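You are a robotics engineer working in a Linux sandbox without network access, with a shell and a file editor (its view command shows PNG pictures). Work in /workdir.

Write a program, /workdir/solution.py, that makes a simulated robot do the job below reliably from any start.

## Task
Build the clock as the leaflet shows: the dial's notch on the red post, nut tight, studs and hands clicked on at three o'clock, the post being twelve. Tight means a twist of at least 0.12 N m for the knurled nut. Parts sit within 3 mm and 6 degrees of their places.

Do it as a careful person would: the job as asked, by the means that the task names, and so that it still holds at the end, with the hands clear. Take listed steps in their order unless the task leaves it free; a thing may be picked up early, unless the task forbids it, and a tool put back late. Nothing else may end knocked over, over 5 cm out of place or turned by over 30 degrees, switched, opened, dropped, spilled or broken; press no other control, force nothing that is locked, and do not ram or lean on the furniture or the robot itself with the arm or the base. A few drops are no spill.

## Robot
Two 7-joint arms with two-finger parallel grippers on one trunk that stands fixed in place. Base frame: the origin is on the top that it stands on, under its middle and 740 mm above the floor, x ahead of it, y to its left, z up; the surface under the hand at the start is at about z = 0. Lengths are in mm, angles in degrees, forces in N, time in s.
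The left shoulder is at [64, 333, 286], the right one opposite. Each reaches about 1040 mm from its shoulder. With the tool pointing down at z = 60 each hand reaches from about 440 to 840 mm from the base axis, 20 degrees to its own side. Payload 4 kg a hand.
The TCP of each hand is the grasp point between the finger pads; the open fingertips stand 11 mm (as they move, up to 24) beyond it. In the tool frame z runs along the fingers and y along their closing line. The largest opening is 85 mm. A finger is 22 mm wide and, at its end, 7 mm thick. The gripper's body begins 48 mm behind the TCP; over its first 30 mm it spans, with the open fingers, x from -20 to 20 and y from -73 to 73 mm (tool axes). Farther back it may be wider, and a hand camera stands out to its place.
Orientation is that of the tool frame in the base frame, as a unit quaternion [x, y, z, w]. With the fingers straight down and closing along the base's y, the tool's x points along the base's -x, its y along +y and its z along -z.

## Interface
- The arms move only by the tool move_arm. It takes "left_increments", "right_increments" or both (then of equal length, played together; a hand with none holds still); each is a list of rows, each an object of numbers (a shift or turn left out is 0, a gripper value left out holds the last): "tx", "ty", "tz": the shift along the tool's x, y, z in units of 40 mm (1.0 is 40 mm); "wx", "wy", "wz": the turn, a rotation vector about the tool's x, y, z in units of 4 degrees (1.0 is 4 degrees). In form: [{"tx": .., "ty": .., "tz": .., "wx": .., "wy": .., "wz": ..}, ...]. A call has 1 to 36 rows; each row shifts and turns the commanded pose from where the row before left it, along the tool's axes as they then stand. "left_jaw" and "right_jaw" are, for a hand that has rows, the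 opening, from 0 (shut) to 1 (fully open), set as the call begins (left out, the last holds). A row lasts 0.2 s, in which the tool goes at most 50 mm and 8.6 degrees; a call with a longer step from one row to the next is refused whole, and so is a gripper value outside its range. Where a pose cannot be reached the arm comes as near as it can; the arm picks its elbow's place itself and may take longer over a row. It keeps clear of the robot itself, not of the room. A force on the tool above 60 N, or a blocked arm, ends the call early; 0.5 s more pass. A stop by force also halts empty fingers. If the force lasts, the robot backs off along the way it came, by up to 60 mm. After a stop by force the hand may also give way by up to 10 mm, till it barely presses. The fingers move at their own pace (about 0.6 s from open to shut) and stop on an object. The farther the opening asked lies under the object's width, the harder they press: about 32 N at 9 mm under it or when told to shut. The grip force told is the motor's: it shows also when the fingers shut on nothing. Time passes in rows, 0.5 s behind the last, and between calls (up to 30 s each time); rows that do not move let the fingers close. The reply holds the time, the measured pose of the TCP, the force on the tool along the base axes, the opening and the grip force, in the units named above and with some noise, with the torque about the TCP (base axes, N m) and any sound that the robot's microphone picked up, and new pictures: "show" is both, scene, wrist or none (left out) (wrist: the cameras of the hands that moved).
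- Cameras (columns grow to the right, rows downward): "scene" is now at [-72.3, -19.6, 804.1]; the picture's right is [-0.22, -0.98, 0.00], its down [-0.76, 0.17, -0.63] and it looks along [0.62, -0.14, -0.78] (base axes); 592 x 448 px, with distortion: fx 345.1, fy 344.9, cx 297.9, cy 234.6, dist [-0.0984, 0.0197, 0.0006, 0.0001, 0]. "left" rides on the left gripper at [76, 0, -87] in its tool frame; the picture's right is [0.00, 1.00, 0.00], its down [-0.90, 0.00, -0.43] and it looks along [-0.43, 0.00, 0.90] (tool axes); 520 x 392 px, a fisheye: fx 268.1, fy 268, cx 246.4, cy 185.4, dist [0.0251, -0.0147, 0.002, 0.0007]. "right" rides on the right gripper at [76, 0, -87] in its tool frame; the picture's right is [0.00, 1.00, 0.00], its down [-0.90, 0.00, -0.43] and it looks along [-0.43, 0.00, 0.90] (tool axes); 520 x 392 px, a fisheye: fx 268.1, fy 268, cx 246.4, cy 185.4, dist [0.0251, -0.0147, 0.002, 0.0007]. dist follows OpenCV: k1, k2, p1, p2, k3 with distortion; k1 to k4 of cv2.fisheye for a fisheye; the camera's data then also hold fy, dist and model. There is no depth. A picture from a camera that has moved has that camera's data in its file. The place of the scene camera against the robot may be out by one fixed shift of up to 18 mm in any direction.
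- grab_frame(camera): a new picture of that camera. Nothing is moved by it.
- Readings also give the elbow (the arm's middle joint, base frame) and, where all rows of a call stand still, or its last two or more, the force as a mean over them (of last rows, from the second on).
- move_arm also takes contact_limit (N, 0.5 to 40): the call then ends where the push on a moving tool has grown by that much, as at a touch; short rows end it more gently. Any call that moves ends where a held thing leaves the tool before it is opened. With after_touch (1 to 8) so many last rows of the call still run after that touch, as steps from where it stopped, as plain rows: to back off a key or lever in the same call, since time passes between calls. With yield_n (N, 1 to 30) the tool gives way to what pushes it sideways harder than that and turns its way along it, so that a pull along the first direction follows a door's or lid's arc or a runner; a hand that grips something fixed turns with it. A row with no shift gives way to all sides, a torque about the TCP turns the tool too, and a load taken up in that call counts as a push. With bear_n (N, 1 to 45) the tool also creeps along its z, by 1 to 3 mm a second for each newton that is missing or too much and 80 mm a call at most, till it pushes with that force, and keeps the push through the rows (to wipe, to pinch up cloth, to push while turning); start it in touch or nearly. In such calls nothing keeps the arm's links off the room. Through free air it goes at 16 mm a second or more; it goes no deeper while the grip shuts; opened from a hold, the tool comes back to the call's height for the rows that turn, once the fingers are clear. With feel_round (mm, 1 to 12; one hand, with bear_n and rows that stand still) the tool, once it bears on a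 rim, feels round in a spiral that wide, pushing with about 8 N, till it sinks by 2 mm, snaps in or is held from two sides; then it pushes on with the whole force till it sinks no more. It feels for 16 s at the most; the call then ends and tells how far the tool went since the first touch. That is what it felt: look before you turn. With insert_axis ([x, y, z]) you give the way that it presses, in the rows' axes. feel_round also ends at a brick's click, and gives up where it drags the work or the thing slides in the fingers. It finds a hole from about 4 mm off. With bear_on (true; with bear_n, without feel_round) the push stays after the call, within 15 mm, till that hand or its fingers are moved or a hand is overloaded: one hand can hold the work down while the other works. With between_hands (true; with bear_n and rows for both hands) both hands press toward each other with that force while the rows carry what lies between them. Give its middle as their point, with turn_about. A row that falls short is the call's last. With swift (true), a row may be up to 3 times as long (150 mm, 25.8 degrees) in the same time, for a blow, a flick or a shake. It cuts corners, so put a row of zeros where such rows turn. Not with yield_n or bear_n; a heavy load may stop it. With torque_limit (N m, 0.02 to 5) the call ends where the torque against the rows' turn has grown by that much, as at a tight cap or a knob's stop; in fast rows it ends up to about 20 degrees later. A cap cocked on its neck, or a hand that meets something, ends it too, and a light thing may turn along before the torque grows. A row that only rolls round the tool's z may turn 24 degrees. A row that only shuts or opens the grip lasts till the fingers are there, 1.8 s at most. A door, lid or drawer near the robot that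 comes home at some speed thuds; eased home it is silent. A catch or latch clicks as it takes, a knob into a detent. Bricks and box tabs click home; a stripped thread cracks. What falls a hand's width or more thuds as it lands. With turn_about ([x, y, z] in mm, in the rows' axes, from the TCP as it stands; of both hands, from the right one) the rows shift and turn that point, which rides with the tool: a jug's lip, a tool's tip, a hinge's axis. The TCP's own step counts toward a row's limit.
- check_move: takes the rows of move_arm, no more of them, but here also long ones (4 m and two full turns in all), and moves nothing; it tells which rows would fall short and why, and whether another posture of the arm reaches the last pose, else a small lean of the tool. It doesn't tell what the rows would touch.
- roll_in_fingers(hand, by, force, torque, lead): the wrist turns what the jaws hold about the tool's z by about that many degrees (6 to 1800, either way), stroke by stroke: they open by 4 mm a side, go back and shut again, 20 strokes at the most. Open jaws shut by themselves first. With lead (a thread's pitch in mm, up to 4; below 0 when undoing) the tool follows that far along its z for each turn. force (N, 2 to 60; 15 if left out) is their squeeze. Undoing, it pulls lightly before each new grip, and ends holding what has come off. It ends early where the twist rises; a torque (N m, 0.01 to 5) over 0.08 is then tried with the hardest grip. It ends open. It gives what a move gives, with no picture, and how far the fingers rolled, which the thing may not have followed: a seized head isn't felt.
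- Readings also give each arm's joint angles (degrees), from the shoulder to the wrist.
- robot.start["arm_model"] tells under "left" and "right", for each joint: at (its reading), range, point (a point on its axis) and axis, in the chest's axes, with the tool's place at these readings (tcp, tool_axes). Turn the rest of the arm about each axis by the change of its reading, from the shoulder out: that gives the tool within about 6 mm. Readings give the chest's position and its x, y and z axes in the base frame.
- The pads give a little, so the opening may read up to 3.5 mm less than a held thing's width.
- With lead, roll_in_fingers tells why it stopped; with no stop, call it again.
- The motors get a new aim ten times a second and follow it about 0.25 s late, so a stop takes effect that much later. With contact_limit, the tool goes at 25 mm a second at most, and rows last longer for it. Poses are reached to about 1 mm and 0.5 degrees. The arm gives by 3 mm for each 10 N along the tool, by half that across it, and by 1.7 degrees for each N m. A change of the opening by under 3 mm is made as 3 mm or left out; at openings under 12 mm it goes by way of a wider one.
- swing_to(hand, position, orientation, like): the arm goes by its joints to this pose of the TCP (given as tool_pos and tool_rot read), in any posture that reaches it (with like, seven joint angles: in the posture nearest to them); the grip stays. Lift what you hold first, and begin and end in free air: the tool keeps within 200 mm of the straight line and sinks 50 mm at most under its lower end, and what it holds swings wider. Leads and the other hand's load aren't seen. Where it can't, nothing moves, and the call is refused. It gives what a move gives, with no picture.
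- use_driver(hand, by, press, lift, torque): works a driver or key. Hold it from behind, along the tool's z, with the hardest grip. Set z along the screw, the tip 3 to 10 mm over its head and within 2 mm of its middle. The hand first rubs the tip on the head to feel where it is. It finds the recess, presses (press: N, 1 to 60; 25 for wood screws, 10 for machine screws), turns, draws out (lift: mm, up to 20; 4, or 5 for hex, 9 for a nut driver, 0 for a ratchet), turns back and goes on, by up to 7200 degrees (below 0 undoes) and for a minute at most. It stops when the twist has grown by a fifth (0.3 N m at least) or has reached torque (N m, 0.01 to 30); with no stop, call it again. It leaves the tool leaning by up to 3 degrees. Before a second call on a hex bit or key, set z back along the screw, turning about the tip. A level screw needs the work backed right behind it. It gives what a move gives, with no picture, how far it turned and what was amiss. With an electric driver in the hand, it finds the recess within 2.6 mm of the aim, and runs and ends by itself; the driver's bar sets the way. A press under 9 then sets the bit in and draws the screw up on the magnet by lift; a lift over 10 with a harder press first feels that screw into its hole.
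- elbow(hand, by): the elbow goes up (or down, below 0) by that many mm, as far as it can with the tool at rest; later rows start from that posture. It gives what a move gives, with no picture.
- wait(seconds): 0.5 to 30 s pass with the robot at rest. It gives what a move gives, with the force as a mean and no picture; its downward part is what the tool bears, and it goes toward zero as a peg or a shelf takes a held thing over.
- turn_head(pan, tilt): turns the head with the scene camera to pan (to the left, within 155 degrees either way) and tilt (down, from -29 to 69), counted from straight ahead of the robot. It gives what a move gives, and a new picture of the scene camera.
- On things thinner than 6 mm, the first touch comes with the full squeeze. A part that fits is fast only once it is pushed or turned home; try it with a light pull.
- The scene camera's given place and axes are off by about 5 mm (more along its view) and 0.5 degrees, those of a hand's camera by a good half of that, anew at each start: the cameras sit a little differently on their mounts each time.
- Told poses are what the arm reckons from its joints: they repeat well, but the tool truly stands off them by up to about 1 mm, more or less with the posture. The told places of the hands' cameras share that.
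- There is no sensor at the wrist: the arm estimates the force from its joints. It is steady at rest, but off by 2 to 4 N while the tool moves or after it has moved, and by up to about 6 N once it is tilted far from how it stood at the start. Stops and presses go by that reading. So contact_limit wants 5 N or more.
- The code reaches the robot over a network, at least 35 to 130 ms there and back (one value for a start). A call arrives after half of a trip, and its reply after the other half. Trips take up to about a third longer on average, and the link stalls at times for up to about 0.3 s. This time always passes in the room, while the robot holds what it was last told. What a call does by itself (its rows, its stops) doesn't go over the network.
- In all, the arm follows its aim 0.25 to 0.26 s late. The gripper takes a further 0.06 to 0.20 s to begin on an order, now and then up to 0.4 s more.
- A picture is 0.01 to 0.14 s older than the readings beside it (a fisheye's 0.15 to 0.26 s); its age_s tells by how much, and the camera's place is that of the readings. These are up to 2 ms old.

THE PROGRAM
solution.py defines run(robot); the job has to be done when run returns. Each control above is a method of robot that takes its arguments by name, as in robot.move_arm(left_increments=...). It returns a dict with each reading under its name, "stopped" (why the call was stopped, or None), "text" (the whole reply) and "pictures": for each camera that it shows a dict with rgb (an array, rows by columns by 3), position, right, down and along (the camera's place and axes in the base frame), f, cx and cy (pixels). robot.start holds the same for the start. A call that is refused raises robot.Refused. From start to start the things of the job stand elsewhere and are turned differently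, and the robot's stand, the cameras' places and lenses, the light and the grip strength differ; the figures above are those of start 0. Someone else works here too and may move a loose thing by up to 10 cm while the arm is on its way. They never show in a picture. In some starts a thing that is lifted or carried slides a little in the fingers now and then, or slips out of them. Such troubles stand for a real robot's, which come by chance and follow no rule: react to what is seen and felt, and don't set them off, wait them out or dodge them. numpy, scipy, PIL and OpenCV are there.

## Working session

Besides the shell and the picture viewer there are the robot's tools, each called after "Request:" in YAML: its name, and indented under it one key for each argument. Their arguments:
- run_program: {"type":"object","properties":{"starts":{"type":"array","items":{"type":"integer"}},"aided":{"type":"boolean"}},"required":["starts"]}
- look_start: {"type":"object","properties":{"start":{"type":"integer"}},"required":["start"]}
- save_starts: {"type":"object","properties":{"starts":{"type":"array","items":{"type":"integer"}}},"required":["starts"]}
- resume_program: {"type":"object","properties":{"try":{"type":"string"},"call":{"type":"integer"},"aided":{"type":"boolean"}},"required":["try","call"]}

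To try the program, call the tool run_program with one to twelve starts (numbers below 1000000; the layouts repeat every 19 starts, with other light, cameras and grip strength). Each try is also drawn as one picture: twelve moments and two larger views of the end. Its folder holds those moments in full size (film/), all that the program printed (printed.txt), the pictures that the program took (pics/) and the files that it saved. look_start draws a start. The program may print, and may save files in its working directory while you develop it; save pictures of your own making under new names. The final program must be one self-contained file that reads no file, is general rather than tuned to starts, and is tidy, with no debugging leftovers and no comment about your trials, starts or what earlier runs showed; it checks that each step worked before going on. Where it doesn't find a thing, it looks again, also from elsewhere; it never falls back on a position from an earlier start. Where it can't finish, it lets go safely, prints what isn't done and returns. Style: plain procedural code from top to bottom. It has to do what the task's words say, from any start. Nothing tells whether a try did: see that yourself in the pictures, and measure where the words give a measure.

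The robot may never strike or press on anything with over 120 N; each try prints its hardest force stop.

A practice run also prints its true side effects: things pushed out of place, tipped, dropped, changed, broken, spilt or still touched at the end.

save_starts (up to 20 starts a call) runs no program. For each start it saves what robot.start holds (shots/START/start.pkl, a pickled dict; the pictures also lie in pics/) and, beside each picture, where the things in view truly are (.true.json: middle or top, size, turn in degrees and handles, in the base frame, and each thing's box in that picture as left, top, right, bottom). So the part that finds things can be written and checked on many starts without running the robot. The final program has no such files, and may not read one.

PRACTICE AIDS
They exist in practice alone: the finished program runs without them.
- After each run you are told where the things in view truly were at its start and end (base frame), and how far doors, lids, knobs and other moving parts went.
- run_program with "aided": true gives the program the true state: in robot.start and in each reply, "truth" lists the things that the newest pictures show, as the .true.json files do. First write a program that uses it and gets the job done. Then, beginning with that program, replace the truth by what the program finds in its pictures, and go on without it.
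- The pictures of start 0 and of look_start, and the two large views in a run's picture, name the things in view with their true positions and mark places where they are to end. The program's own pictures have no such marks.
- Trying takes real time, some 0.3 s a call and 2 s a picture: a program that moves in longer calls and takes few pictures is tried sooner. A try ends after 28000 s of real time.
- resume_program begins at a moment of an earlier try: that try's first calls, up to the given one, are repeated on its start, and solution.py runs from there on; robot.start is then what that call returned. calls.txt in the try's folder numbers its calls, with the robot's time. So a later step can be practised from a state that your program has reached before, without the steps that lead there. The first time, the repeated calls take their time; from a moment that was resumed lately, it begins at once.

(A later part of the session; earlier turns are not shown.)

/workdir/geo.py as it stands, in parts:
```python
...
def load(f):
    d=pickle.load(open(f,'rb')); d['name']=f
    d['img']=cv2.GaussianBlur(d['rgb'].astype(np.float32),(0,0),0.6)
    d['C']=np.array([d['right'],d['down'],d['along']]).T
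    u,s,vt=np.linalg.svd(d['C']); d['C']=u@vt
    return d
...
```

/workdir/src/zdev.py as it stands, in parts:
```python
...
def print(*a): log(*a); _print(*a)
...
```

```bash
cd /workdir && cat src/e_grasp.py src/d_find.py
```

```text
# ---------------------------------------------------------------- picking up and putting down

# How far along the fingers' width a small part may be taken from their middle, the best first.
SLIDES = (0, -3, 3, -5, 5, -7, 7, -11, 11, -16, 16, -22, 22)


def fixed_obstacles(with_hands=True):
    """Points along the upper edges of the fixtures, the jig and what is built on it."""
    blocks = [BOARD, RACK, BAR] + [(*rest[:4], 24) for rest in HAND_RESTS if with_hands]
    on_board = [box(half_x, half_y, z, spacing=2) + [x, y, 0, 0, 0] for x, y, half_x, half_y, z in blocks]
    on_jig = [box(86, 86, 14), JIG_RIM, ring(3.5, 69, middle=(RED_POST_RADIUS, 0))]
    if "movement" in known["fitted"]:
        on_jig += [ring(8, 71), ring(2, SHAFT_TOP)]
    if "dial" in known["fitted"]:
        on_jig += [ring(DIAL_RADIUS, 61, count=120)]
        on_jig += [ring(6, 69, middle=HOLE_RADIUS * heading(way)[:2]) for way in known["studded"]]
    return np.vstack([to_base(known["board"], np.vstack(on_board)[:, :3]), to_base(known["jig"], np.vstack(on_jig)[:, :3])])


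def brass_around(views, place, reach):
    """Points on the tops of the brass things round a place: where all views that see a point show brass."""
    brass, sighted = True, False
    for view in views:
        top, seen, points = top_view(view, brassiness(view), place, 15, reach, 1.0)
        brass, sighted = brass & ((top > 0.24) | ~seen), sighted | seen
    solid = cv2.morphologyEx((brass & sighted).astype(np.uint8), cv2.MORPH_OPEN, np.ones((4, 4), np.uint8))
    return points[cv2.dilate(solid, np.ones((3, 3), np.uint8)) > 0] + 4.5 * UP


def clearance(points, position, rotation, inner, opening):
    """The least distance of these points from the gripper, its fingers anywhere between two openings."""
    x, y, z = ((points - position) @ rotation).T
    back, half = tip_reach(inner) - z, opening / 2
    half_x = np.interp(back, [20, 37, 48, 85, 100, 115], [11, 14, 20, 20, 38, 48])
    half_y = np.interp(back, [10, 18, 37, 48, 85, 100, 115], [half + 7.5, half + 14, half + 19, half + 33, 64 + half / 5, 64, 50])
    between = np.minimum(inner / 2 - np.abs(y), 68 - back)
    return float(np.min(np.max([np.abs(x) - half_x, np.abs(y) - half_y, between, -back], 0), initial=50))


def choose_grasp(kind, place, loose, yaws=range(0, 360, 10), slides=SLIDES, leans=range(0, -31, -6), usable=lambda grip: True):
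    """The freest grasp of a part for which usable(grip) holds, as a grip with the tool's pose and the room round it; or None.

    With a slide of over 8 mm the fingers come down beside the part and move in sideways, nudging loose things off.
    A washer that lies flat is too thin for the fingers' ends, and is pinched lightly with their corners."""
    width, slant, options = PARTS[kind]["width"], turn(turn(UP * place[3]) @ [*place[4:], 0]), []
    on_rest = kind in HANDS and place[2] == HAND_RESTS[0][4]
    fixed, loose = (points[np.hypot(*(points - place[:3]).T[:2]) < 170] for points in (fixed_obstacles(not on_rest), loose))
    depths, squeeze = (-1.5,) if on_rest else PARTS[kind]["tips"], PARTS[kind]["squeeze"]
    if kind in WASHERS and place[2] != BAR[4]:
        leans, depths, slides, squeeze = (-61, -54), (0,), (-7.2,), 2.1
    for lean in leans:
        for (rank, tips), yaw, slide in product(enumerate(depths), yaws, slides):
            rotation, entry = downward(yaw, lean), (slide - 5 * np.sign(slide)) * (abs(slide) > 8 and width < 30)
            position = (place[:3] + (tips + 11 * np.sin(np.radians(abs(lean)))) * UP + (slide - entry) * heading(yaw)
                        - tip_reach(width) * rotation[:, 2])
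            grip = dict(kind=kind, lean=lean, yaw=yaw - place[3], offset=(place[:3] - position) @ rotation, tips=tips,
                        entry=entry * heading(yaw), squeeze=squeeze)
            position, rotation = grip["pose"] = place[:3] + slant @ (position - place[:3]), slant @ rotation
            if not reachable(position, rotation) or not usable(grip):
                continue
            high, crowd = (points[points[:, 2] > place[2] + tips] for points in (fixed, loose))
            for spare in (13, 10) if kind.endswith("movement") else (10, 7, 4.5):
                room = clearance(np.vstack([high, crowd]), position + grip["entry"], rotation, width, width + spare)
                if entry:
                    room = min(room, clearance(high, position, rotation, width, width + spare))
                merit = (min(room, 3) + 2 * min(room, 1) - 0.15 * abs(slide - slides[0]) - 2 * bool(entry) + 0.25 * spare
                         - 2.5 * rank - 0.002 * abs(roll_of(yaw, place) - roll_now()))
                options.append((merit, dict(grip, room=room, opening=width + spare)))
        if any(grip["room"] > 0 for _, grip in options):
            break
    return max(options, key=lambda option: option[0])[1] if options else None


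def holding(grip):
    return -5 < gap() - PARTS[grip["kind"]]["width"] < 2.5 and known["reply"]["right_grip_force"] > 0.6


def loose_around(kind, place, views):
    """Points on the other brass things that lie round a part."""
    width = PARTS[kind]["width"]
    brass = brass_around(views, place, 130 if kind.endswith("washer") else 60 + width / 4)
    own = -2.5 if kind.endswith("rubber washer") else 5.5 if kind == "lying stud" else 2.5
    return brass[np.hypot(*(brass - place[:3]).T[:2]) > width / 2 + own]


def pick_up(grip, place):
    """Takes a part as planned, after a last look at it. False where it has moved or didn't come along."""
    kind, (position, rotation), part = grip["kind"], grip["pose"], PARTS[grip["kind"]]
    travel(position + 32 * UP, yaw_of(rotation), grip["lean"], height=pose()[0][2], jaw=grip["opening"])
    seen, share = measure(kind, [look()], place, 0.0)
    log("  last look", seen - place, share)
    if share < 0.24 or apart(seen, place) > max(2.5, part["width"] / 14):
        return False
    error = at(seen - place, 0) / 2
    resting = grip["tips"] == 0
    if approach(position + error + grip["entry"] + resting * 3 * UP, rotation, limit=6) and grip["entry"].any():
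        shift(-grip["entry"], step=2, contact_limit=8)
    if resting:
        if shift(-5.5 * UP, step=0.8, contact_limit=5)["stopped"]:
            shift(-UP, still=1)
    if pose()[0][2] < position[2] + (4.5 if kind.startswith("propped") else 2.5):
        grip["offset"] = (place[:3] + error - pose()[0]) @ pose()[1] * [1, 0, 1]
        set_jaw(part["width"] - grip["squeeze"])
    if not holding(grip):
        set_jaw(grip["opening"])
    shift(34 * UP, step=8)
    known["misses"] = 0 if holding(grip) else known["misses"] + 1
    return holding(grip)


def drag_clear(kind, place, loose):
    """Drags a washer or a hand under the shut fingertips to where it has room."""
    points = np.vstack([fixed_obstacles(), loose])
    points = points[(points[:, 2] > min(place[2], 57) + 2) & (np.hypot(*(points - place[:3]).T[:2]) < 250)]

    def merit(stroke):
        rooms = [np.hypot(*(points - place[:3] - part * stroke).T[:2]).min(initial=50) for part in np.linspace(0.2, 1, 6)]
        edge = to_local(known["board"], place[:3] + stroke)[1] + BOARD[3] - 25
        return 3 * min(min(rooms) - PARTS[kind]["width"] / 2, 2) + rooms[-1] / 4 + min(edge, 0) - np.linalg.norm(stroke) / 20

    stroke = max((far * heading(way) for far in (25, 45, 70) for way in range(0, 360, 15)), key=merit)
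    position = place[:3] + (PARTS[kind]["outline"][0, 2] + tip_reach(0)) * UP + 4 * heading(angle_of(stroke))
    yaw = max(bearing(place) + np.arange(90, 271, 15), key=lambda yaw: min(clearance(points, position, downward(yaw), 0, 0), 5)
              + min(clearance(points, position + stroke, downward(yaw), 0, 0), 5))
    log("  drag", stroke, merit(stroke), yaw)
    travel(position + 35 * UP, yaw, height=pose()[0][2], jaw=0)
    if approach(position + 6 * UP, downward(yaw), (14, 0), limit=5):
        shift(-14 * UP, step=1, contact_limit=5)
    shift(stroke, step=4, bear_n=6)
    known["aim"]["right"] = pose()
    shift(35 * UP, step=8)
    known["lost"] = place[:3] + stroke / 2


def take(kind, grip, place, loose):
    """Picks a part up, or drags a flat one out of a tight spot first. False where it isn't in the fingers."""
    log("  grasp", grip and ({key: np.round(value, 1).tolist() for key, value in grip.items() if key not in ("kind", "pose")}, yaw_of(grip["pose"][1])))
    on_shaft = "movement" in known["fitted"] and apart(place, known["jig"]) < 4
    if kind.endswith(WASHERS + HANDS) and not on_shaft and (grip is None or grip["tips"] >= 0):
        tight = grip is None or not known["dragged"] and (grip["room"] < 1 or known["misses"] > 0)
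        known["dragged"] = tight
        if tight:
            drag_clear(kind, place, loose)
            return False
    if grip is None:
        raise Trouble("the %s is out of reach" % kind)
    return pick_up(grip, place)


def check_grip(grip, view):
    """Measures how far the held part has slid along the fingers' width, and how far a hand has turned."""
    (position, rotation), kind = view["tool"], grip["kind"]
    place = np.r_[position + rotation @ grip["offset"], yaw_of(rotation) - grip["yaw"]]
    layer, outline, along = PARTS[kind]["layer"], PARTS[kind]["outline"], heading(yaw_of(rotation))
    if kind != "movement":
        view = dict(view, free=np.ones_like(view["free"]))
        between_fingers = np.abs(np.cos(np.radians(outline[:, 3] - grip["yaw"]))) > 0.7
        outline = outline[HUB_POINTS:] if kind in HANDS else outline[between_fingers]
    if kind == "rubber washer":
        outline = outline * [0.95, 0.95, 1, 1, 1]

    def moved(values):
        return place + np.r_[values[0] * along, values[1]]

    def drawing(view, values):
        return draw(view, outline, moved(values))

    image, turns = layer(view), range(-12, 13, 2) if kind in HANDS else [0]
    start = max(product(np.arange(-7, 7.1, 0.5), turns), key=lambda values: contrast(view, image, outline, moved(values)))
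    values, share = fit([view], layer, drawing, start, [3, 6 * (kind in HANDS)], (3, 2, 2))
    log("  in hand", kind, values, share, "true", true_offset(place) @ along)
    if share > 0.3:
        doubt = {"movement": 0.0, "rubber washer": 2.5, "hour hand": 0.0, "minute hand": 0.0}.get(kind, 1.0)
        seen = moved(values * [np.clip((abs(values[0]) - doubt) / 3, 0.25, 1), 1])
        grip["offset"], grip["yaw"] = (seen[:3] - position) @ rotation, yaw_of(rotation) - seen[3]


def seating(grip, seat, ways, margin=0):
    """The tool's pose that puts the held part at a seat, turned one of these ways, both in the clock's axes; or None."""
    for way in ways:
        rotation = downward(known["jig"][3] + way + grip["yaw"], grip["lean"])
        position = to_base(known["jig"], seat) - rotation @ grip["offset"]
        if reachable(position, rotation, margin):
            return position, rotation
    return None


def carry_aside(grip, roll):
    """Carries the held part low over the board to beside the jig, and checks the grip there against the plain board."""
    here, jig = known["aim"]["right"][0], known["jig"]
    far = apart(here, jig)
    way, distance = (angle_of(here - jig[:3]), min(far, 170)) if far > 100 else (known["board"][3], 170)
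    aside = at(jig, TRAVEL_Z) + distance * heading(way)
    if far > 170:
        travel(at(aside, here[2]), bearing(aside) + roll, grip["lean"], height=here[2], still=0)
    if holding(grip):
        travel(aside, bearing(aside) + roll, grip["lean"])
    if holding(grip):
        check_grip(grip, look())


def bring_over(grip, seat, ways):
    """Carries the held part over its seat and measures the jig there. Gives the pose that seats it, or None where it was lost."""
    for attempt in range(4):
        goal = seating(grip, seat, ways, 6) or seating(grip, seat, ways)
        if goal is None:
            raise Trouble("the seat of the %s is out of reach" % grip["kind"])
        if attempt == 0:
            carry_aside(grip, roll_of(yaw_of(goal[1]), goal[0]))
        if holding(grip):
            travel(at(goal[0], TRAVEL_Z), yaw_of(goal[1]), grip["lean"])
        if not holding(grip):
            return None
        if not track_jig(look()):
            find_jig_again(grip["lean"])
            continue
        way = min(ways, key=lambda way: abs(wrap(known["jig"][3] + way + grip["yaw"] - yaw_of(goal[1]))))
        better = seating(grip, seat, [way], -8)
        if better is not None and apart(better[0], goal[0]) < 12:
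            return better
    raise Trouble("the jig doesn't stay in its place")


def fetch(name, hints, seat, ways):
    """Finds a part, picks it up and brings it over its seat. Gives the grip and the pose that seats it, or None."""
    kind, place, views = find(name, hints)
    loose, hints[:] = loose_around(kind, place, views), [place]
    if kind != name:
        hints[:] = [turn_over(kind, place, loose)]
        return None
    round_part = not PARTS[name]["turns"]
    yaws = np.arange(0, 360, 10) if round_part else place[3] + np.arange(0, 360, 180 if name in HANDS else 90)
    slides = {"movement": (0, -6, 6, -12, 12), "hour hand": (0,), "minute hand": (0,)}.get(name, SLIDES)
    grip = choose_grasp(kind, place, loose, yaws, slides,
                        usable=lambda grip: seating(dict(grip, yaw=grip["yaw"] * (not round_part)), seat, ways, 10))
    if not take(kind, grip, place, loose):
        return None
    hints.clear()
    if round_part:
        grip["yaw"] = 0.0
    goal = bring_over(grip, seat, ways)
    return None if goal is None else (grip, *goal)


def let_go(grip, spare, z):
    """Opens the fingers a little and lifts the tool to the height z."""
    set_jaw(PARTS[grip["kind"]]["width"] + spare)
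    move(at(known["aim"]["right"][0], z), step=8, still=2)
# ---------------------------------------------------------------- finding the parts

def hand_outline(tip, widest, half_width):
    """The outline of a clock hand that points along x from its hub."""
    return np.vstack([ring(6, 5.5, 2, count=24)[[4, 5, 6, 7, 8, 16, 17, 18, 19, 20]],
                      path([(-7, 3.2), (-16, 3.2), (-16, -3.2), (-7, -3.2)], 5.5, 2, 2),
                      path([(7, -3.2), (widest, -half_width), (tip, 0), (widest, half_width), (7, 3.2)], 5.5, 2, 3)])


def upturned_movement_outline():
    """The outline of a movement that lies on its shaft and one edge, sloping down along x."""
    corners, tops, depths = [-24.5, -12.6, 12.6, 24.5], [42, 52.6, 24.1, 10.6], [0, 24, 24, 0]
    sides = [[x, side * 27.8, np.interp(x, corners, tops), side * 90, np.interp(x, corners, depths)]
             for side in (1, -1) for x in range(-20, 21, 4)]
    ends = [[corners[end], y, tops[end], way, 0] for end, way in ((3, 0), (0, 180)) for y in range(-24, 25, 4)]
    return np.array(sides + ends)


def end_face(x, radius, height, offsets):
    """Edge points on an end face of a round part that lies along x, its axis at this height."""
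    return [[x, y, height + np.sqrt(radius ** 2 - y ** 2), 180 * (x < 0), 2 * np.sqrt(radius ** 2 - y ** 2)] for y in offsets]


def flanks(radius, height, offsets):
    """Edge points on both sides of a round part that lies along x."""
    return [[x, side * radius, height, side * 90, 0] for side in (1, -1) for x in offsets]


LYING_STUD = np.array(flanks(6, 6, range(-2, 4)) + flanks(1.9, 6, (6, 7, 8)) + end_face(-4, 5, 6, range(-3, 4))
                      + end_face(4, 6, 6, (-4.5, -3.5, 3.5, 4.5)) + end_face(8.8, 2, 6, (-0.5, 0.5)), float)
LYING_NUT = np.array(flanks(7.8, 8, range(-2, 3)) + end_face(-4, 7.8, 8, range(-5, 6)) + end_face(4, 7.8, 8, range(-5, 6)), float)


def part(outline, layer, shapes, length, width, turns=0, tips=(1.5, 3.5), squeeze=9):
    """How a part looks and how it is held.

    length is how far it reaches from its middle, width what the fingers span, turns the angle by which its looks
    repeat; tips are the heights over its underside that the fingertips may go down to."""
    rim = 2.5 + width / 12
    return dict(outline=outline, layer=layer, pattern=rimmed(rim, *shapes), size=length + rim, width=width, turns=turns,
                tips=tips, squeeze=squeeze)


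# A part's place is the middle of its underside (of a hand's hub, of a stud's head). A lying stud's pin points along its yaw.
PARTS = {
    "movement": part(box(27.8, 27.8, 15.6, 15.2), darkness, [strip(-28, 28, 28)], 42, 56, 90, tips=(8.5, 11.5)),
    "upturned movement": part(upturned_movement_outline(), darkness, [strip(-24, 24, 28)], 42, 56, 360, tips=(11.5,)),
    "rubber washer": part(ring(10.8, 2.5, 2.5), darkness, [disc(11, 4.5)], 11, 22, tips=(-3,), squeeze=3),
    "brass washer": part(ring(8.3, 1.6, 1.6), yellowness, [disc(8, 4)], 8, 16, tips=(-3,)),
    "nut": part(ring(7.85, 8, 7.6), yellowness, [disc(7.8, 3.5)], 8, 16),
    "nut top": part(ring(7.6, 7), gleam, [disc(7.8, 3.5)], 8, 16),
    "lying nut": part(LYING_NUT, yellowness, [strip(-4, 4, 8)], 9, 16, 180, tips=(3, 5)),
    "stud": part(ring(5.7, 8, 7.6), yellowness, [disc(6)], 6, 12),
    "pin-up stud": part(ring(6.35, 8, 7.6), yellowness, [disc(6)], 6, 12),
    "lying stud": part(LYING_STUD, yellowness, [strip(-4, 4, 6), strip(4, 9, 2)], 9, 12, 360, tips=(1.5, 3)),
    "hour hand": part(hand_outline(45, 24, 5.5), darkness, [disc(6), strip(-16, 42, 3.5), strip(14, 32, 5)],
                      42, 12, 360, tips=(1.2,)),
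    "minute hand": part(hand_outline(64, 35, 4.2), darkness, [disc(6), strip(-16, 58, 3.5)], 58, 12, 360, tips=(1.2,)),
}
HANDS, WASHERS = ("hour hand", "minute hand"), ("rubber washer", "brass washer")
COLLAR = 3.5                                    # how far a hand's hub stands out under its blade
HUB_POINTS = 10                                 # the first rows of a hand's outline, which lie on its hub
PARTS.update({"propped " + name: PARTS[name] for name in HANDS + WASHERS})
PARTS.update({"upturned " + name: dict(PARTS[name], outline=PARTS[name]["outline"] - [0, 0, COLLAR, 0, 0]) for name in HANDS})


def spot(name, view, middle, z, reach, scale, count=1):
    """The likeliest places of a part that lies at about the height z, each with its score."""
    part = PARTS[name]
    middle_z = np.mean(part["outline"][:, 2] - part["outline"][:, 4] / 2)
    yaws = np.arange(0, part["turns"] or 1, min(250 / part["size"], 10))
    image = brassiness(view) if part["layer"] is yellowness else part["layer"](view)
    peaks = match(view, image, middle, z + middle_z, reach, scale, part["pattern"], part["size"], yaws, count)
    return [(place - [0, 0, middle_z, 0], score) for place, score in peaks]


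def measure(name, views, place, play=3.0, shift=3.0):
    """A part's place as these views show it, and the share of its outline that they show there."""
    part = PARTS[name]
    widths = (7, 4, 3, 2, 2) if name.endswith("movement") else (4, 3, 2, 2)
    spread = [shift, shift, play, 6 * bool(part["turns"]), 3 * play * (not name.endswith("hand")), 3 * play][:len(place)]
    return fit_place(views, part["layer"], part["outline"], place, spread, widths)


def best_of(results):
    """Of these results, the first one whose last entry is highest."""
    return results[int(np.argmax([result[-1] for result in results]))]


def clearest(name, view, places):
    """Of these places, the one where the view shows a part's outline most clearly."""
    image = PARTS[name]["layer"](view)
    return max(places, key=lambda place: contrast(view, image, PARTS[name]["outline"], place))


def locate(name, views, guess):
    """Measures a part near a guess, from a view straight above it and a slanting one.

    The larger parts may lie aslant and cast shadows, so their fit is begun from several places."""
    size, origin = PARTS[name]["size"], camera_pose(views[0])[0]
    place, _ = spot(name, views[0], guess, guess[2], 30 if name.endswith("movement") else 9 + size / 8, 0.3 + size / 100)[0]
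    ray, starts = np.r_[(origin - place[:3]) / (origin[2] - place[2]), 0, 0, 0], [np.r_[place, 0, 0]]
    if name in HANDS:
        starts += [np.r_[place, 0, pitch] for pitch in (8, -8, 18, -18)]
    if name == "movement":
        starts += [np.r_[to_base(place, far * heading(way)), place[3], 0, 0] for far in (7, 14) for way in (0, 90, 180, 270)]
    if name == "upturned movement":
        starts += [np.r_[place[:3], place[3] + way, 0, 0] for way in (90, 180, 270)]
    starts = [clearest(name, views[1], [start + rise * ray for rise in range(-12, 17)]) for start in starts]
    place, share = best_of([measure(name, views, start if size > 30 else start[:4]) for start in starts])
    if name in WASHERS and share < 0.7:
        starts = [np.r_[place, 32 * heading(way)[:2]] for way in range(0, 360, 45)]
        starts = [clearest(name, views[1], [start + rise * ray for rise in range(-8, 11)]) for start in starts]
        leaning = best_of([measure(name, views, start, 5.0) for start in starts])
        if leaning[1] > share + 0.2:
            return leaning
    return place, share


def brass_kinds(view, place):
    """What a brass part may be, by its middle as seen from straight above."""
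    def rings(layer, *radii):
        image = layer(view)
        return [sample(image, project(view, to_base(place, ring(radius, 6)[:, :3]))) for radius in radii]

    middle, face, ground = (np.median(values) for values in rings(yellowness, 1.5, 4.8, 11))
    pin, head, outside = rings(brightness, 1.8, 3.7, 11)
    if middle - ground < 0.75 * (face - ground):
        return ["nut" if pin.mean() < 0.8 * np.median(outside) else "brass washer"]
    shade = pin.mean() / head.mean()
    if head.std() > 0.05 * head.mean() or shade > 1.08:
        return ["lying stud"]
    return ["pin-up stud"] * bool(shade < 0.962) + ["stud"] * bool(shade > 0.936)


def identify(name, views, guess):
    """What lies near a guess, of the parts that look like this one: its kind, its place and its outline's share.

    A hand looks much the same from its other end, so it is tried from there as well."""
    kinds = HANDS if name in HANDS else [name] + ["upturned movement"] * (name == "movement")
    if PARTS[name]["layer"] is yellowness:
        guess = locate(name, views, guess)[0][:4]
        kinds = brass_kinds(views[0], guess)
        kinds += ["lying nut"] * (name == "nut" and kinds != ["nut"])
    found = [(kind, *locate(kind, views, guess)) for kind in kinds]
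    if name in HANDS:
        found += [(kind, *locate(kind, views, to_base(place, [0.7 * PARTS[kind]["size"], 0, 0]))) for kind, place, _ in found]
    return best_of([(kind, place, share) for kind, place, share in found if kind != "movement" or np.hypot(*place[4:]) < 38])


def levels_under(place):
    """The heights of the surfaces that a part may lie on at this place."""
    u, v, _ = to_local(known["board"], place[:3])
    levels = [top for x, y, half_x, half_y, top in [BOARD, RACK, BAR] + HAND_RESTS
              if abs(u - x) < half_x + 4 and abs(v - y) < half_y + 4]
    if abs(u) > BOARD[2] - 4 or abs(v) > BOARD[3] - 4:
        levels.append(0)
    return levels + JIG_LEVELS if apart(place, known["jig"]) < 125 else levels


def how_hand_lies(name, place, views):
    """Tells whether a hand lies on its rest, on its hub, on its back or propped on something.

    On its back, its blade is level with the foot of its hub instead of the top."""
    def drawing(view, values):
        outline = PARTS[name]["outline"].copy()
        outline[:HUB_POINTS, 4] += COLLAR
        outline[HUB_POINTS:, 2] -= values[6]
        return draw(view, outline, values[:6])

    values, _ = fit(views, darkness, drawing, np.r_[place, COLLAR / 2], [3, 3, 3, 6, 0, 9, 5], (3, 2, 2))
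    z, pitch = values[2] + 1, values[5] + 1
    level = min(levels_under(place), key=lambda level: abs(level - z))
    flat = np.r_[place[:2], level, place[3], 0, 0]
    log("  lies", z, pitch, values[6])
    if abs(z - level) > 3.5 or not -3.5 < pitch < 8:
        return "propped " + name, place + [0, 0, 1.4, 0, 0, 1]
    if values[6] > COLLAR / 3:
        return "upturned " + name, flat
    return name, flat if level == HAND_RESTS[0][4] else flat + [0, 0, 0.4, 0, 0, pitch]


def how_it_lies(kind, place, views):
    """A measured part's kind and its place, put level on the surface under it where one fits. A stud may stand on its pin."""
    if kind in HANDS:
        return how_hand_lies(kind, place, views)
    place = np.r_[place, 0, 0][:6]
    if np.hypot(*place[4:]) > (12 if kind in WASHERS else 4.5):
        return "propped " * (kind in WASHERS) + kind, place
    levels, z = levels_under(place), place[2] + 0.8
    level = min(levels + [level + 5 for level in levels if kind == "stud"], key=lambda level: abs(level - z))
    return kind, np.r_[place[:2], level if abs(level - z) < (12 if kind in WASHERS else 3) else z, place[3], 0, 0]


def on_clock(view, place):
    """Whether the line of sight to a place passes through what has been built so far."""
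    origin, radius = camera_pose(view)[0], DIAL_RADIUS + 5 if "dial" in known["fitted"] else 45
    ray = (place[:3] - origin) / (origin[2] - place[2])
    return any(apart(origin + ray * (origin[2] - z), known["jig"]) < radius for z in (50, 70))


def built_in(name, place):
    """Whether what looks like this part at this place belongs to the clock already."""
    x, y, z = to_local(known["jig"], place[:3])
    if name in HANDS:
        off_three = wrap(place[3] - known["jig"][3] + 90, 180)
        return "hour hand" in known["fitted"] and abs(x) < 8 and -60 < y < 25 and abs(off_three) < 15
    seats = [STILL] + [HOLE_RADIUS * heading(way) for way in known["studded"]]
    return PARTS[name]["layer"] is yellowness and z > 45 and any(apart((x, y), seat) < 9 for seat in seats)


def candidates(name, view, clock_too=False):
    """The places in a look-out view that may hold a loose part, the likeliest first."""
    scale = 1.3 + PARTS[name]["size"] / 40
    peaks = [(place, score) for place, score in spot(name, view, view["tool"][0], 10, 270, scale, 12)
             if np.all(np.abs(to_local(known["board"], place[:3])[:2]) < [520, 190]) and not on_clock(view, place)]
    if clock_too:
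        z, reach = (61, DIAL_RADIUS) if "dial" in known["fitted"] else (48 if known["fitted"] else 40, 50)
        peaks += [peak for peak in spot(name, view, known["jig"], z, reach, scale, 8) if not built_in(name, peak[0])]
    fits = [(score, *measure(name, [view], place, 1.0)) for place, score in peaks]
    found = sorted(((score * (0.2 + share), place) for score, place, share in fits), key=lambda entry: -entry[0])
    log("  candidates", name, [(round(m, 2), np.round(to_local(known["board"], p[:3])).tolist()) for m, p in found[:6]])
    return [place for merit, place in found if merit > 0.05]


def close_views(guess):
    """A view from straight above a point and a slanting one; after a missed grasp, from another side."""
    lean, yaw = lean_for(guess), bearing(guess) + (np.clip(roll_now(), 150, 210), 250, 110)[known["misses"] % 3]
    z = max(guess[2] + 70, 120 if apart(guess, known["jig"]) < 230 else 85)
    travel(at(guess, z) - at(downward(yaw, lean) @ CAMERA, 0), yaw, lean, jaw=85)
    above = look()
    travel(at(guess, z), yaw, lean, height=z)
    return above, look()


def next_part():
    """Forgets how the last part went; gives an empty list for hints at where the next one lies."""
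    known.update(misses=0, dragged=False, lost=None)
    return []


def guesses(name, hints):
    """Yields places to look for a part at: round where it left the fingers, the hints, then what the look-outs suggest."""
    lost, known["lost"] = known["lost"], None
    if lost is not None:
        found = candidates(name, look_out(*to_local(known["board"], at(lost, 190))), apart(lost, known["jig"]) < 150)
        yield from sorted([place for place in found if apart(place, lost) < 120][:3], key=lambda place: apart(place, lost))
    yield from hints
    for lookout in LOOKOUTS:
        yield from candidates(name, look_out(*lookout))[:3]
    yield from candidates(name, look_out(*to_local(known["board"], at(known["jig"], 190))), True)[:5]


def find(name, hints=()):
    """Searches for a loose part; gives its kind, its place and the two close views of it."""
    tried = []
    for guess in guesses(name, hints):
        if all(apart(guess, other) > 8 for other in tried):
            tried.append(guess)
            views = close_views(guess)
            kind, place, share = identify(name, views, guess)
            log("  found", kind, place, share)
            fitted = name in ("stud", "minute hand") and built_in(name, place)
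            if kind.endswith(name) and share > (0.4 if name == "stud" else 0.45) and not fitted:
                return (*how_it_lies(kind, place, views), views)
    raise Trouble("the %s is nowhere in sight" % name)
```

```bash
cd /workdir && cat mont.py | head -30; ls runs/069_start170/pics | grep png | tr '\n' ' '; grep -c grab_frame runs/069_start170/calls.txt; cat src/h_turn.py src/zdev.py
```

```text
import sys, cv2, numpy as np
def mont(files,out,cols=3,scale=1.0):
    ims=[cv2.imread(f) if isinstance(f,str) else f for f in files]
    h=max(i.shape[0] for i in ims); w=max(i.shape[1] for i in ims)
    rows=(len(ims)+cols-1)//cols
    M=np.zeros((rows*h,cols*w,3),np.uint8)
    for k,i in enumerate(ims):
        M[k//cols*h:k//cols*h+i.shape[0],k%cols*w:k%cols*w+i.shape[1]]=i
        if isinstance(files[k],str): cv2.putText(M,files[k][-28:],(k%cols*w+3,k//cols*h+12),0,0.4,(0,255,255),1)
    if scale!=1: M=cv2.resize(M,None,fx=scale,fy=scale,interpolation=cv2.INTER_CUBIC if scale>1 else cv2.INTER_AREA)
    cv2.imwrite(out,M)
if __name__=='__main__':
    mont(sys.argv[4:],sys.argv[1],int(sys.argv[2]),float(sys.argv[3]))
000_left.png 000_right.png 000_scene.png 005_scene.png 008_right.png 010_right.png 013_right.png 015_right.png 018_right.png 020_right.png 022_right.png 025_right.png 027_right.png 029_right.png 039_right.png 041_right.png 051_right.png 054_right.png 056_right.png 058_right.png 061_right.png 063_right.png 073_right.png 075_right.png 086_right.png 108_right.png 118_right.png 128_right.png 130_right.png 154_right.png 156_right.png 181_right.png 189_right.png 192_right.png 211_right.png 213_right.png 215_right.png 217_right.png 219_right.png 221_right.png 223_right.png 226_right.png 234_right.png 236_right.png 246_right.png 265_right.png 267_right.png 269_right.png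 271_right.png 280_right.png 282_right.png 290_right.png 292_right.png 301_right.png 309_right.png 316_right.png 318_right.png 320_right.png 322_right.png 324_right.png 332_right.png 334_right.png 344_right.png 346_right.png 348_right.png 350_right.png 358_right.png 360_right.png 373_right.png 375_right.png 377_right.png 379_right.png 387_right.png 389_right.png 418_right.png 420_right.png 422_right.png 424_right.png 432_right.png 434_right.png 436_right.png 443_right.png 445_right.png 447_right.png 454_right.png 457_right.png 459_right.png 466_right.png 468_right.png 470_right.png 477_right.png 479_right.png 481_right.png 489_right.png 491_right.png 493_right.png 500_right.png 502_right.png 504_right.png 511_right.png 513_right.png 515_right.png 522_right.png 525_right.png 527_right.png 534_right.png 536_right.png 538_right.png 545_right.png 547_right.png 549_right.png 556_right.png 558_right.png 561_right.png 568_right.png 570_right.png 572_right.png 579_right.png 581_right.png 583_right.png 590_right.png 592_right.png 594_right.png 120


# ---------------------------------------------------------------- parts that lie wrong

SWUNG = ("hand", "movement")                    # the parts that take more than a quarter turn to be righted


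def spare_hole():
    """The way of the empty hole that studs are stood up in, and which is filled last: towards the rack, and not at the post."""
    empty = [way for way in (90, 180, 270) if way not in known["studded"]] or [0]
    return min(empty, key=lambda way: abs(wrap(known["jig"][3] + way - known["board"][3] + 30)))


def free_spot(grip, lean, rolls, middle, view):
    """The tool's pose that sets the held part down on a free patch of the board, and that patch.

    middle is the point of the part that is to come 7 mm over the board."""
    board, width, options = known["board"], PARTS[grip["kind"]]["width"], []
    obstacles = np.vstack([fixed_obstacles(), brass_around([view], to_base(board, [230, -40, 0]), 170)[::3]])
    middle = grip["offset"] + middle @ downward(grip["yaw"], grip["lean"])
    for u, v, roll in product(range(130, 200, 15), range(-110, 21, 15), rolls):
        point = to_base(board, [u, v, BOARD[4] + 7])
        rotation = downward(bearing(point) + roll, lean)
        position = point - rotation @ middle
        free = np.hypot(*(obstacles - point).T[:2]).min() - (40 if grip["kind"].endswith(SWUNG) else 22)
        room = min(clearance(obstacles, position, rotation, width, width + 12), free)
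        merit = min(room, 10) - abs(v + 50) / 100 - abs(roll - rolls[0]) / 30 + 100 * reachable(position, rotation)
        options.append((merit, position, rotation, point))
    best = max(options, key=lambda option: option[0])
    log("  free spot", best[0], to_local(board, best[3]), yaw_of(best[2]) - bearing(best[3]))
    return best[1:]


def lay_down(grip, lean):
    """Sets the held part down on the board with the tool at this lean; gives the point where it lies.

    A hand or a movement that stays level is laid so that there is room to swing it over.
    One that is swung lands on its far end."""
    kind, rolls, middle = grip["kind"], (105, 117, 90, 75), 4 * UP
    if kind.endswith(SWUNG) and lean == grip["lean"]:
        rolls, middle = [(255 + grip["yaw"]) % 360], np.array([20 * kind.endswith("hand"), 0, 4])
    elif kind.endswith(SWUNG):
        middle = np.array([PARTS[kind]["size"] - 7.5, 0, 1] if kind.endswith("hand") else [19, 0, 9])
    travel(to_base(known["board"], [210, -40, 170]), known["board"][3] + 90)
    position, rotation, point = free_spot(grip, lean, rolls, middle, look())
    travel(position + 35 * UP, yaw_of(rotation), lean)
    if holding(grip):
        approach(position - 1.5 * UP, rotation, (14, 7, 0), limit=5)
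        set_jaw(PARTS[kind]["width"] + 4)
        set_jaw(PARTS[kind]["width"] + 10)
        shift(30 * UP, step=6)
    return at(point, BOARD[4])


def stand_stud(grip):
    """Turns a stud that was picked up lying, and drops its pin into the dial's nearest hole; gives that point."""
    seat = HOLE_RADIUS * heading(spare_hole()) + SEAT["stud"] * UP
    upright = dict(kind="stud", lean=-86, yaw=0.0, offset=grip["offset"] + 6 * UP @ grip["pose"][1] + [-4, 0, 0])
    rotation = downward(bearing(to_base(known["jig"], seat)) + 108, upright["lean"])
    travel(to_base(known["jig"], seat + 25 * UP) - rotation @ upright["offset"], yaw_of(rotation), upright["lean"])
    if holding(grip):
        view = look()
        track_jig(view)
        check_grip(upright, view)
        position = to_base(known["jig"], seat) - rotation @ upright["offset"]
        lower_in(position, rotation, (14, 8, 5, 0))
        log("  stood at", pose()[0] - position)
        set_jaw(20)
        shift(30 * UP, step=6)
    return to_base(known["jig"], seat)


def turn_over(kind, place, loose):
    """Takes a part that lies wrong a step towards lying right, or moves it to where there is room for that.

    A stud or a nut gets a quarter turn; a hand or a movement on its back is swung past the upright.
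    Gives the place to look for it at afterwards."""
    def camera_clear(grip):
        return apart(grip["pose"][0] + grip["pose"][1] @ CAMERA, known["jig"]) > 135

    if kind.endswith("washer"):
        drag_clear(kind, place, loose)
        return place
    first_lean, last_lean = (28, -84) if kind.endswith("hand") else (36, -70) if kind.endswith("movement") else (0, -66)
    if kind.endswith(SWUNG):
        grip = kind.startswith("upturned") and choose_grasp(kind, place, loose, place[3:4], (8,), (first_lean,), camera_clear)
        plain = choose_grasp(kind, place, loose, place[3] + np.array([0, 180]), (0,))
    else:
        grip = choose_grasp(kind, place, loose, place[3] + np.arange(0, 360, PARTS[kind]["turns"] or 10), (-7, -6, -8))
        plain = choose_grasp(kind, place, loose)
    turning = grip and grip["room"] > (1 if kind.endswith(SWUNG) else -0.5)
    if not take(kind, grip if turning else plain, place, loose):
        return place
    if not turning:
        return lay_down(plain, plain["lean"])
    return stand_stud(grip) if kind == "lying stud" else lay_down(grip, last_lean)
# ---- development hooks
import pickle as _pk, sys as _sys
np.set_printoptions(linewidth=200, suppress=True, precision=2)
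_look, _command, _print = look, command, print
_log = open("log.txt", "w")
def log(*a): _print(*a, file=_log, flush=True)
def print(*a): log(*a); _print(*a)
def _state(): return {k: x for k, x in known.items() if k not in ("robot", "reply")}
def _truth(r):
    if "truth" in r: known["truth"] = r["truth"]
def tru(name):
    return [t for t in known.get("truth", []) if t["name"] == name]
def look(camera="right"):
    r = known["robot"].grab_frame(camera=camera); _truth(r)
    v = view_of(r["pictures"][camera], camera)
    n = known["npic"] = known.get("npic", 0) + 1
    d = {k: x for k, x in v.items() if k not in ("image", "free")}
    known["ncall"] = known.get("ncall", 0) + 1
    d["known"] = _state()
    d["who"] = [_sys._getframe(i).f_code.co_name for i in (1, 2)]
    _pk.dump(d, open("v%03d.pkl" % n, "wb"))
    log("   [%d] pic %d %s %s" % (known["ncall"], n, camera, d["who"]))
    if "truth" in r: open("truth.txt", "a").write("pic %d: %s\n" % (n, "; ".join("%s %s y%s t%s" % (t["name"], t["centre"], t["yaw"], t["tilt"]) for t in r["truth"] if t["name"] not in ("leaflet", "clock work board"))))
    return v
def command(name, **a):
    known["ncall"] = known.get("ncall", 0) + 1
    r = _command(name, **a)
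    h = "left" if ("left_increments" in a or a.get("hand") == "left") else "right"
    opts = {k.replace("_increments", "").replace("contact_limit", "cl"): (len(x) if k.endswith("increments") else (round(x, 2) if isinstance(x, float) else x)) for k, x in a.items() if k not in ("position", "orientation", "like") and x is not None}
    extra = {k: x for k, x in r.items() if not k.startswith(("left", "right", "chest", "head", "stopped")) and k not in ("text", "pictures", "t", "stopped", "truth")}
    e = pose(h)[0] - known["aim"][h][0]
    log("   [%d] t%.0f %s%s p%s e%s F%s g%s/%s %s %s" % (known["ncall"], r["t"], "" if name == "move_arm" else name, str(opts).replace("'", ""), r[h + "_tool_pos"], np.round(e, 1), r[h + "_ft_force"], r[h + "_finger_gap"], r[h + "_grip_force"], (r["stopped"] or "")[:250], str(extra)[:500] if extra else ""))
    open("texts.txt", "a").write("[%d] %s\n" % (known["ncall"], r["text"]))
    return r
def mark(label):
    _pk.dump(_state(), open("state_%s.pkl" % label, "wb")); log("== mark", label, "call", known.get("ncall", 0))
def begin(robot, path=None):
    known.update(robot=robot, reply=robot.start, clicks=0, counted=0, misses=0, dragged=False, fitted=[], studded=[], mount={c: np.zeros(6) for c in ("left", "right", "scene")})
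    known["aim"] = {h: pose(h) for h in ("left", "right")}
    _truth(robot.start)
    if path:
        known.update(_pk.loads(path))
def true_offset(place):
    T = [np.array(t["centre"]) - place[:3] for t in known.get("truth", [])]
    return min(T, key=lambda d: np.hypot(*d[:2]) + 0.3 * abs(d[2] - 5)) if T else np.zeros(3)
STEPS = [(n, lambda n=n: fit_part(n)) for n in ORDER]
```

```bash
cd /workdir && P=runs/069_start170/pics; python mont.py v/m170.png 3 1.0 $P/373_right.png $P/375_right.png $P/377_right.png $P/379_right.png $P/387_right.png $P/389_right.png $P/418_right.png $P/420_right.png $P/422_right.png
```

```text
(no output)
```

View /workdir/v/m170.png

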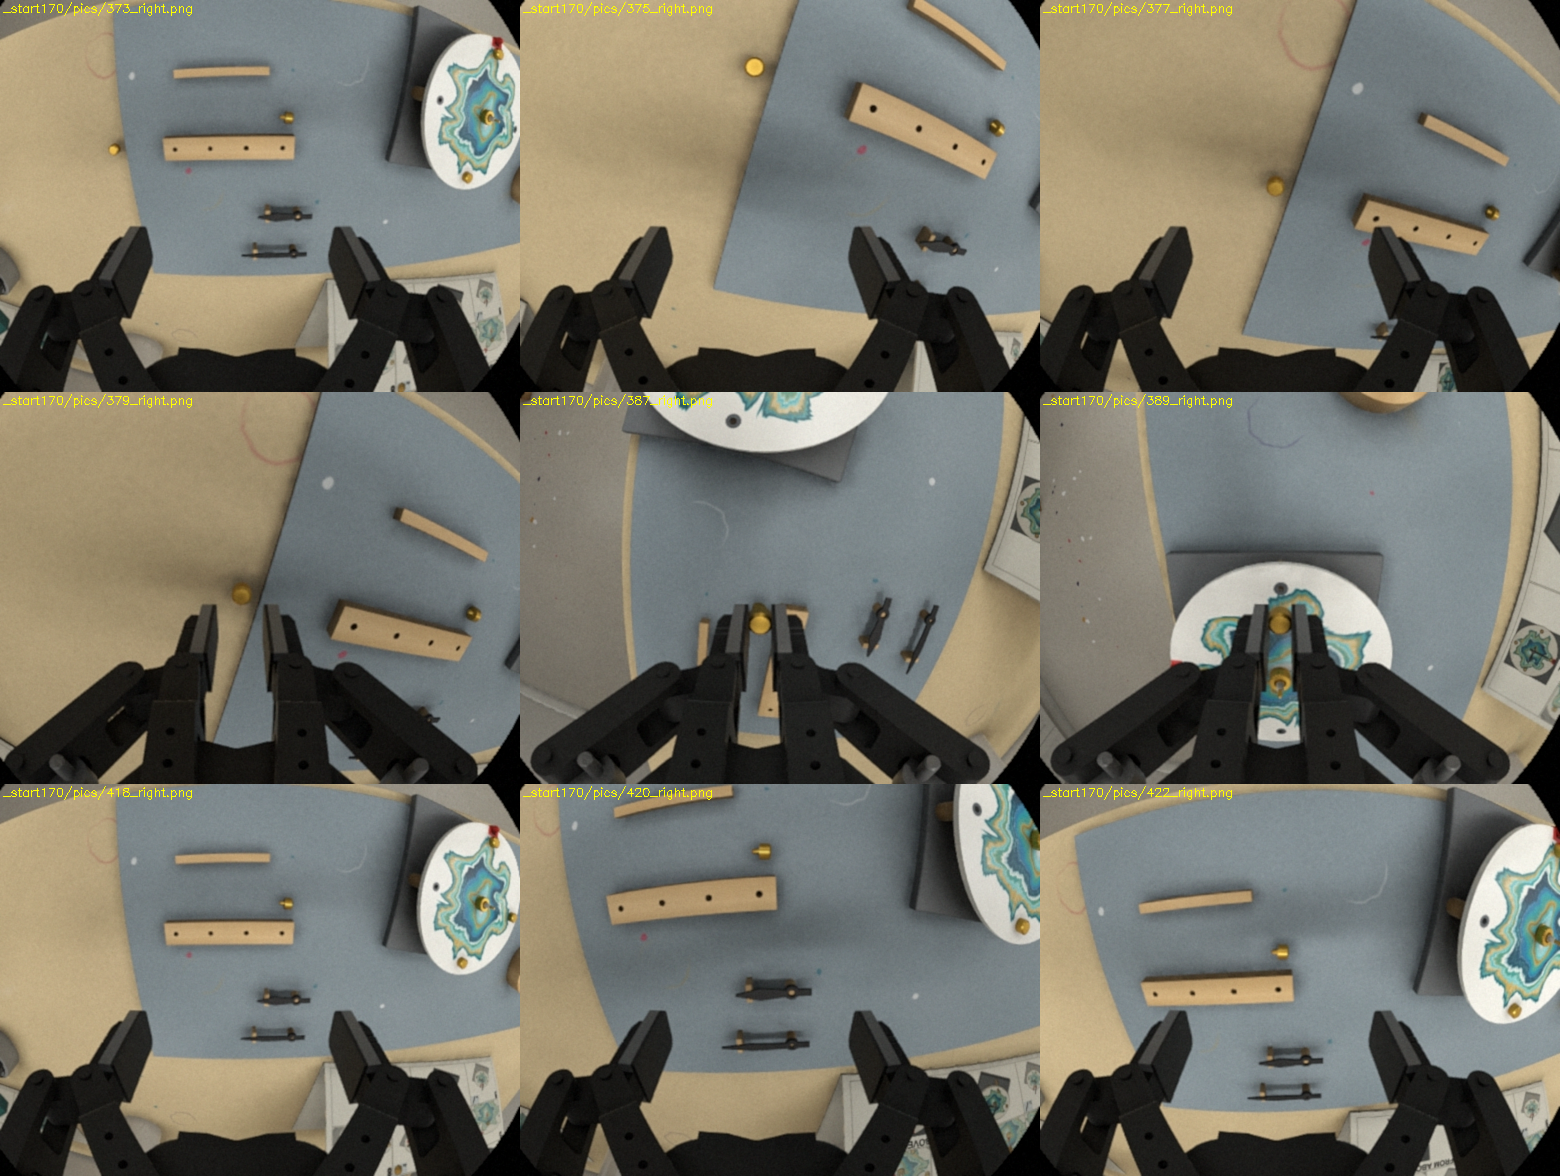

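```bash
cd /workdir && P=runs/069_start170/pics; python mont.py v/m170.png 3 1.0 $P/424_right.png $P/432_right.png $P/434_right.png $P/436_right.png $P/443_right.png $P/445_right.png $P/447_right.png $P/454_right.png $P/459_right.png; python - <<'E'
import json
for n in (420,422,424,432,434,436,443,445,447,454,457,459):
    d=json.load(open('/workdir/runs/069_start170/pics/%d_right.json'%n)); print(n,{k:d[k] for k in ('position','along','right')})
E
```

```text
420 {'position': [552.1, -200.5, 207.1], 'along': [-0.3168, -0.2823, -0.9055], 'right': [0.6671, -0.745, -0.0011]}
422 {'position': [609.8, -149.8, 206.0], 'along': [-0.3188, -0.2885, -0.9029], 'right': [0.666, -0.7459, 0.0032]}
424 {'position': [605.7, -267.7, 150.5], 'along': [-0.2771, 0.3337, -0.9011], 'right': [-0.7721, -0.6355, 0.0021]}
432 {'position': [551.8, -203.0, 205.9], 'along': [-0.0356, -0.4281, -0.903], 'right': [0.9957, -0.0928, 0.0048]}
434 {'position': [559.7, -126.6, 207.1], 'along': [-0.0441, -0.4255, -0.9039], 'right': [0.9956, -0.0938, -0.0043]}
436 {'position': [603.9, -269.1, 150.8], 'along': [-0.2643, 0.3379, -0.9033], 'right': [-0.7857, -0.6187, -0.0016]}
443 {'position': [552.2, -204.1, 206.7], 'along': [-0.2425, 0.357, -0.9022], 'right': [-0.8233, -0.5675, -0.0033]}
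445 {'position': [595.3, -265.9, 206.5], 'along': [-0.2423, 0.3569, -0.9022], 'right': [-0.8234, -0.5674, -0.0034]}
447 {'position': [606.5, -266.2, 149.5], 'along': [-0.2793, 0.3317, -0.9011], 'right': [-0.7718, -0.6359, 0.0052]}
454 {'position': [551.9, -202.4, 206.8], 'along': [-0.4126, 0.1133, -0.9039], 'right': [-0.2656, -0.9641, 0.0003]}
457 {'position': [626.4, -222.2, 206.6], 'along': [-0.4127, 0.1132, -0.9039], 'right': [-0.2656, -0.9641, 0.0006]}
459 {'position': [605.9, -265.7, 150.0], 'along': [-0.2822, 0.3294, -0.9011], 'right': [-0.7593, -0.6507, -0.0001]}
```

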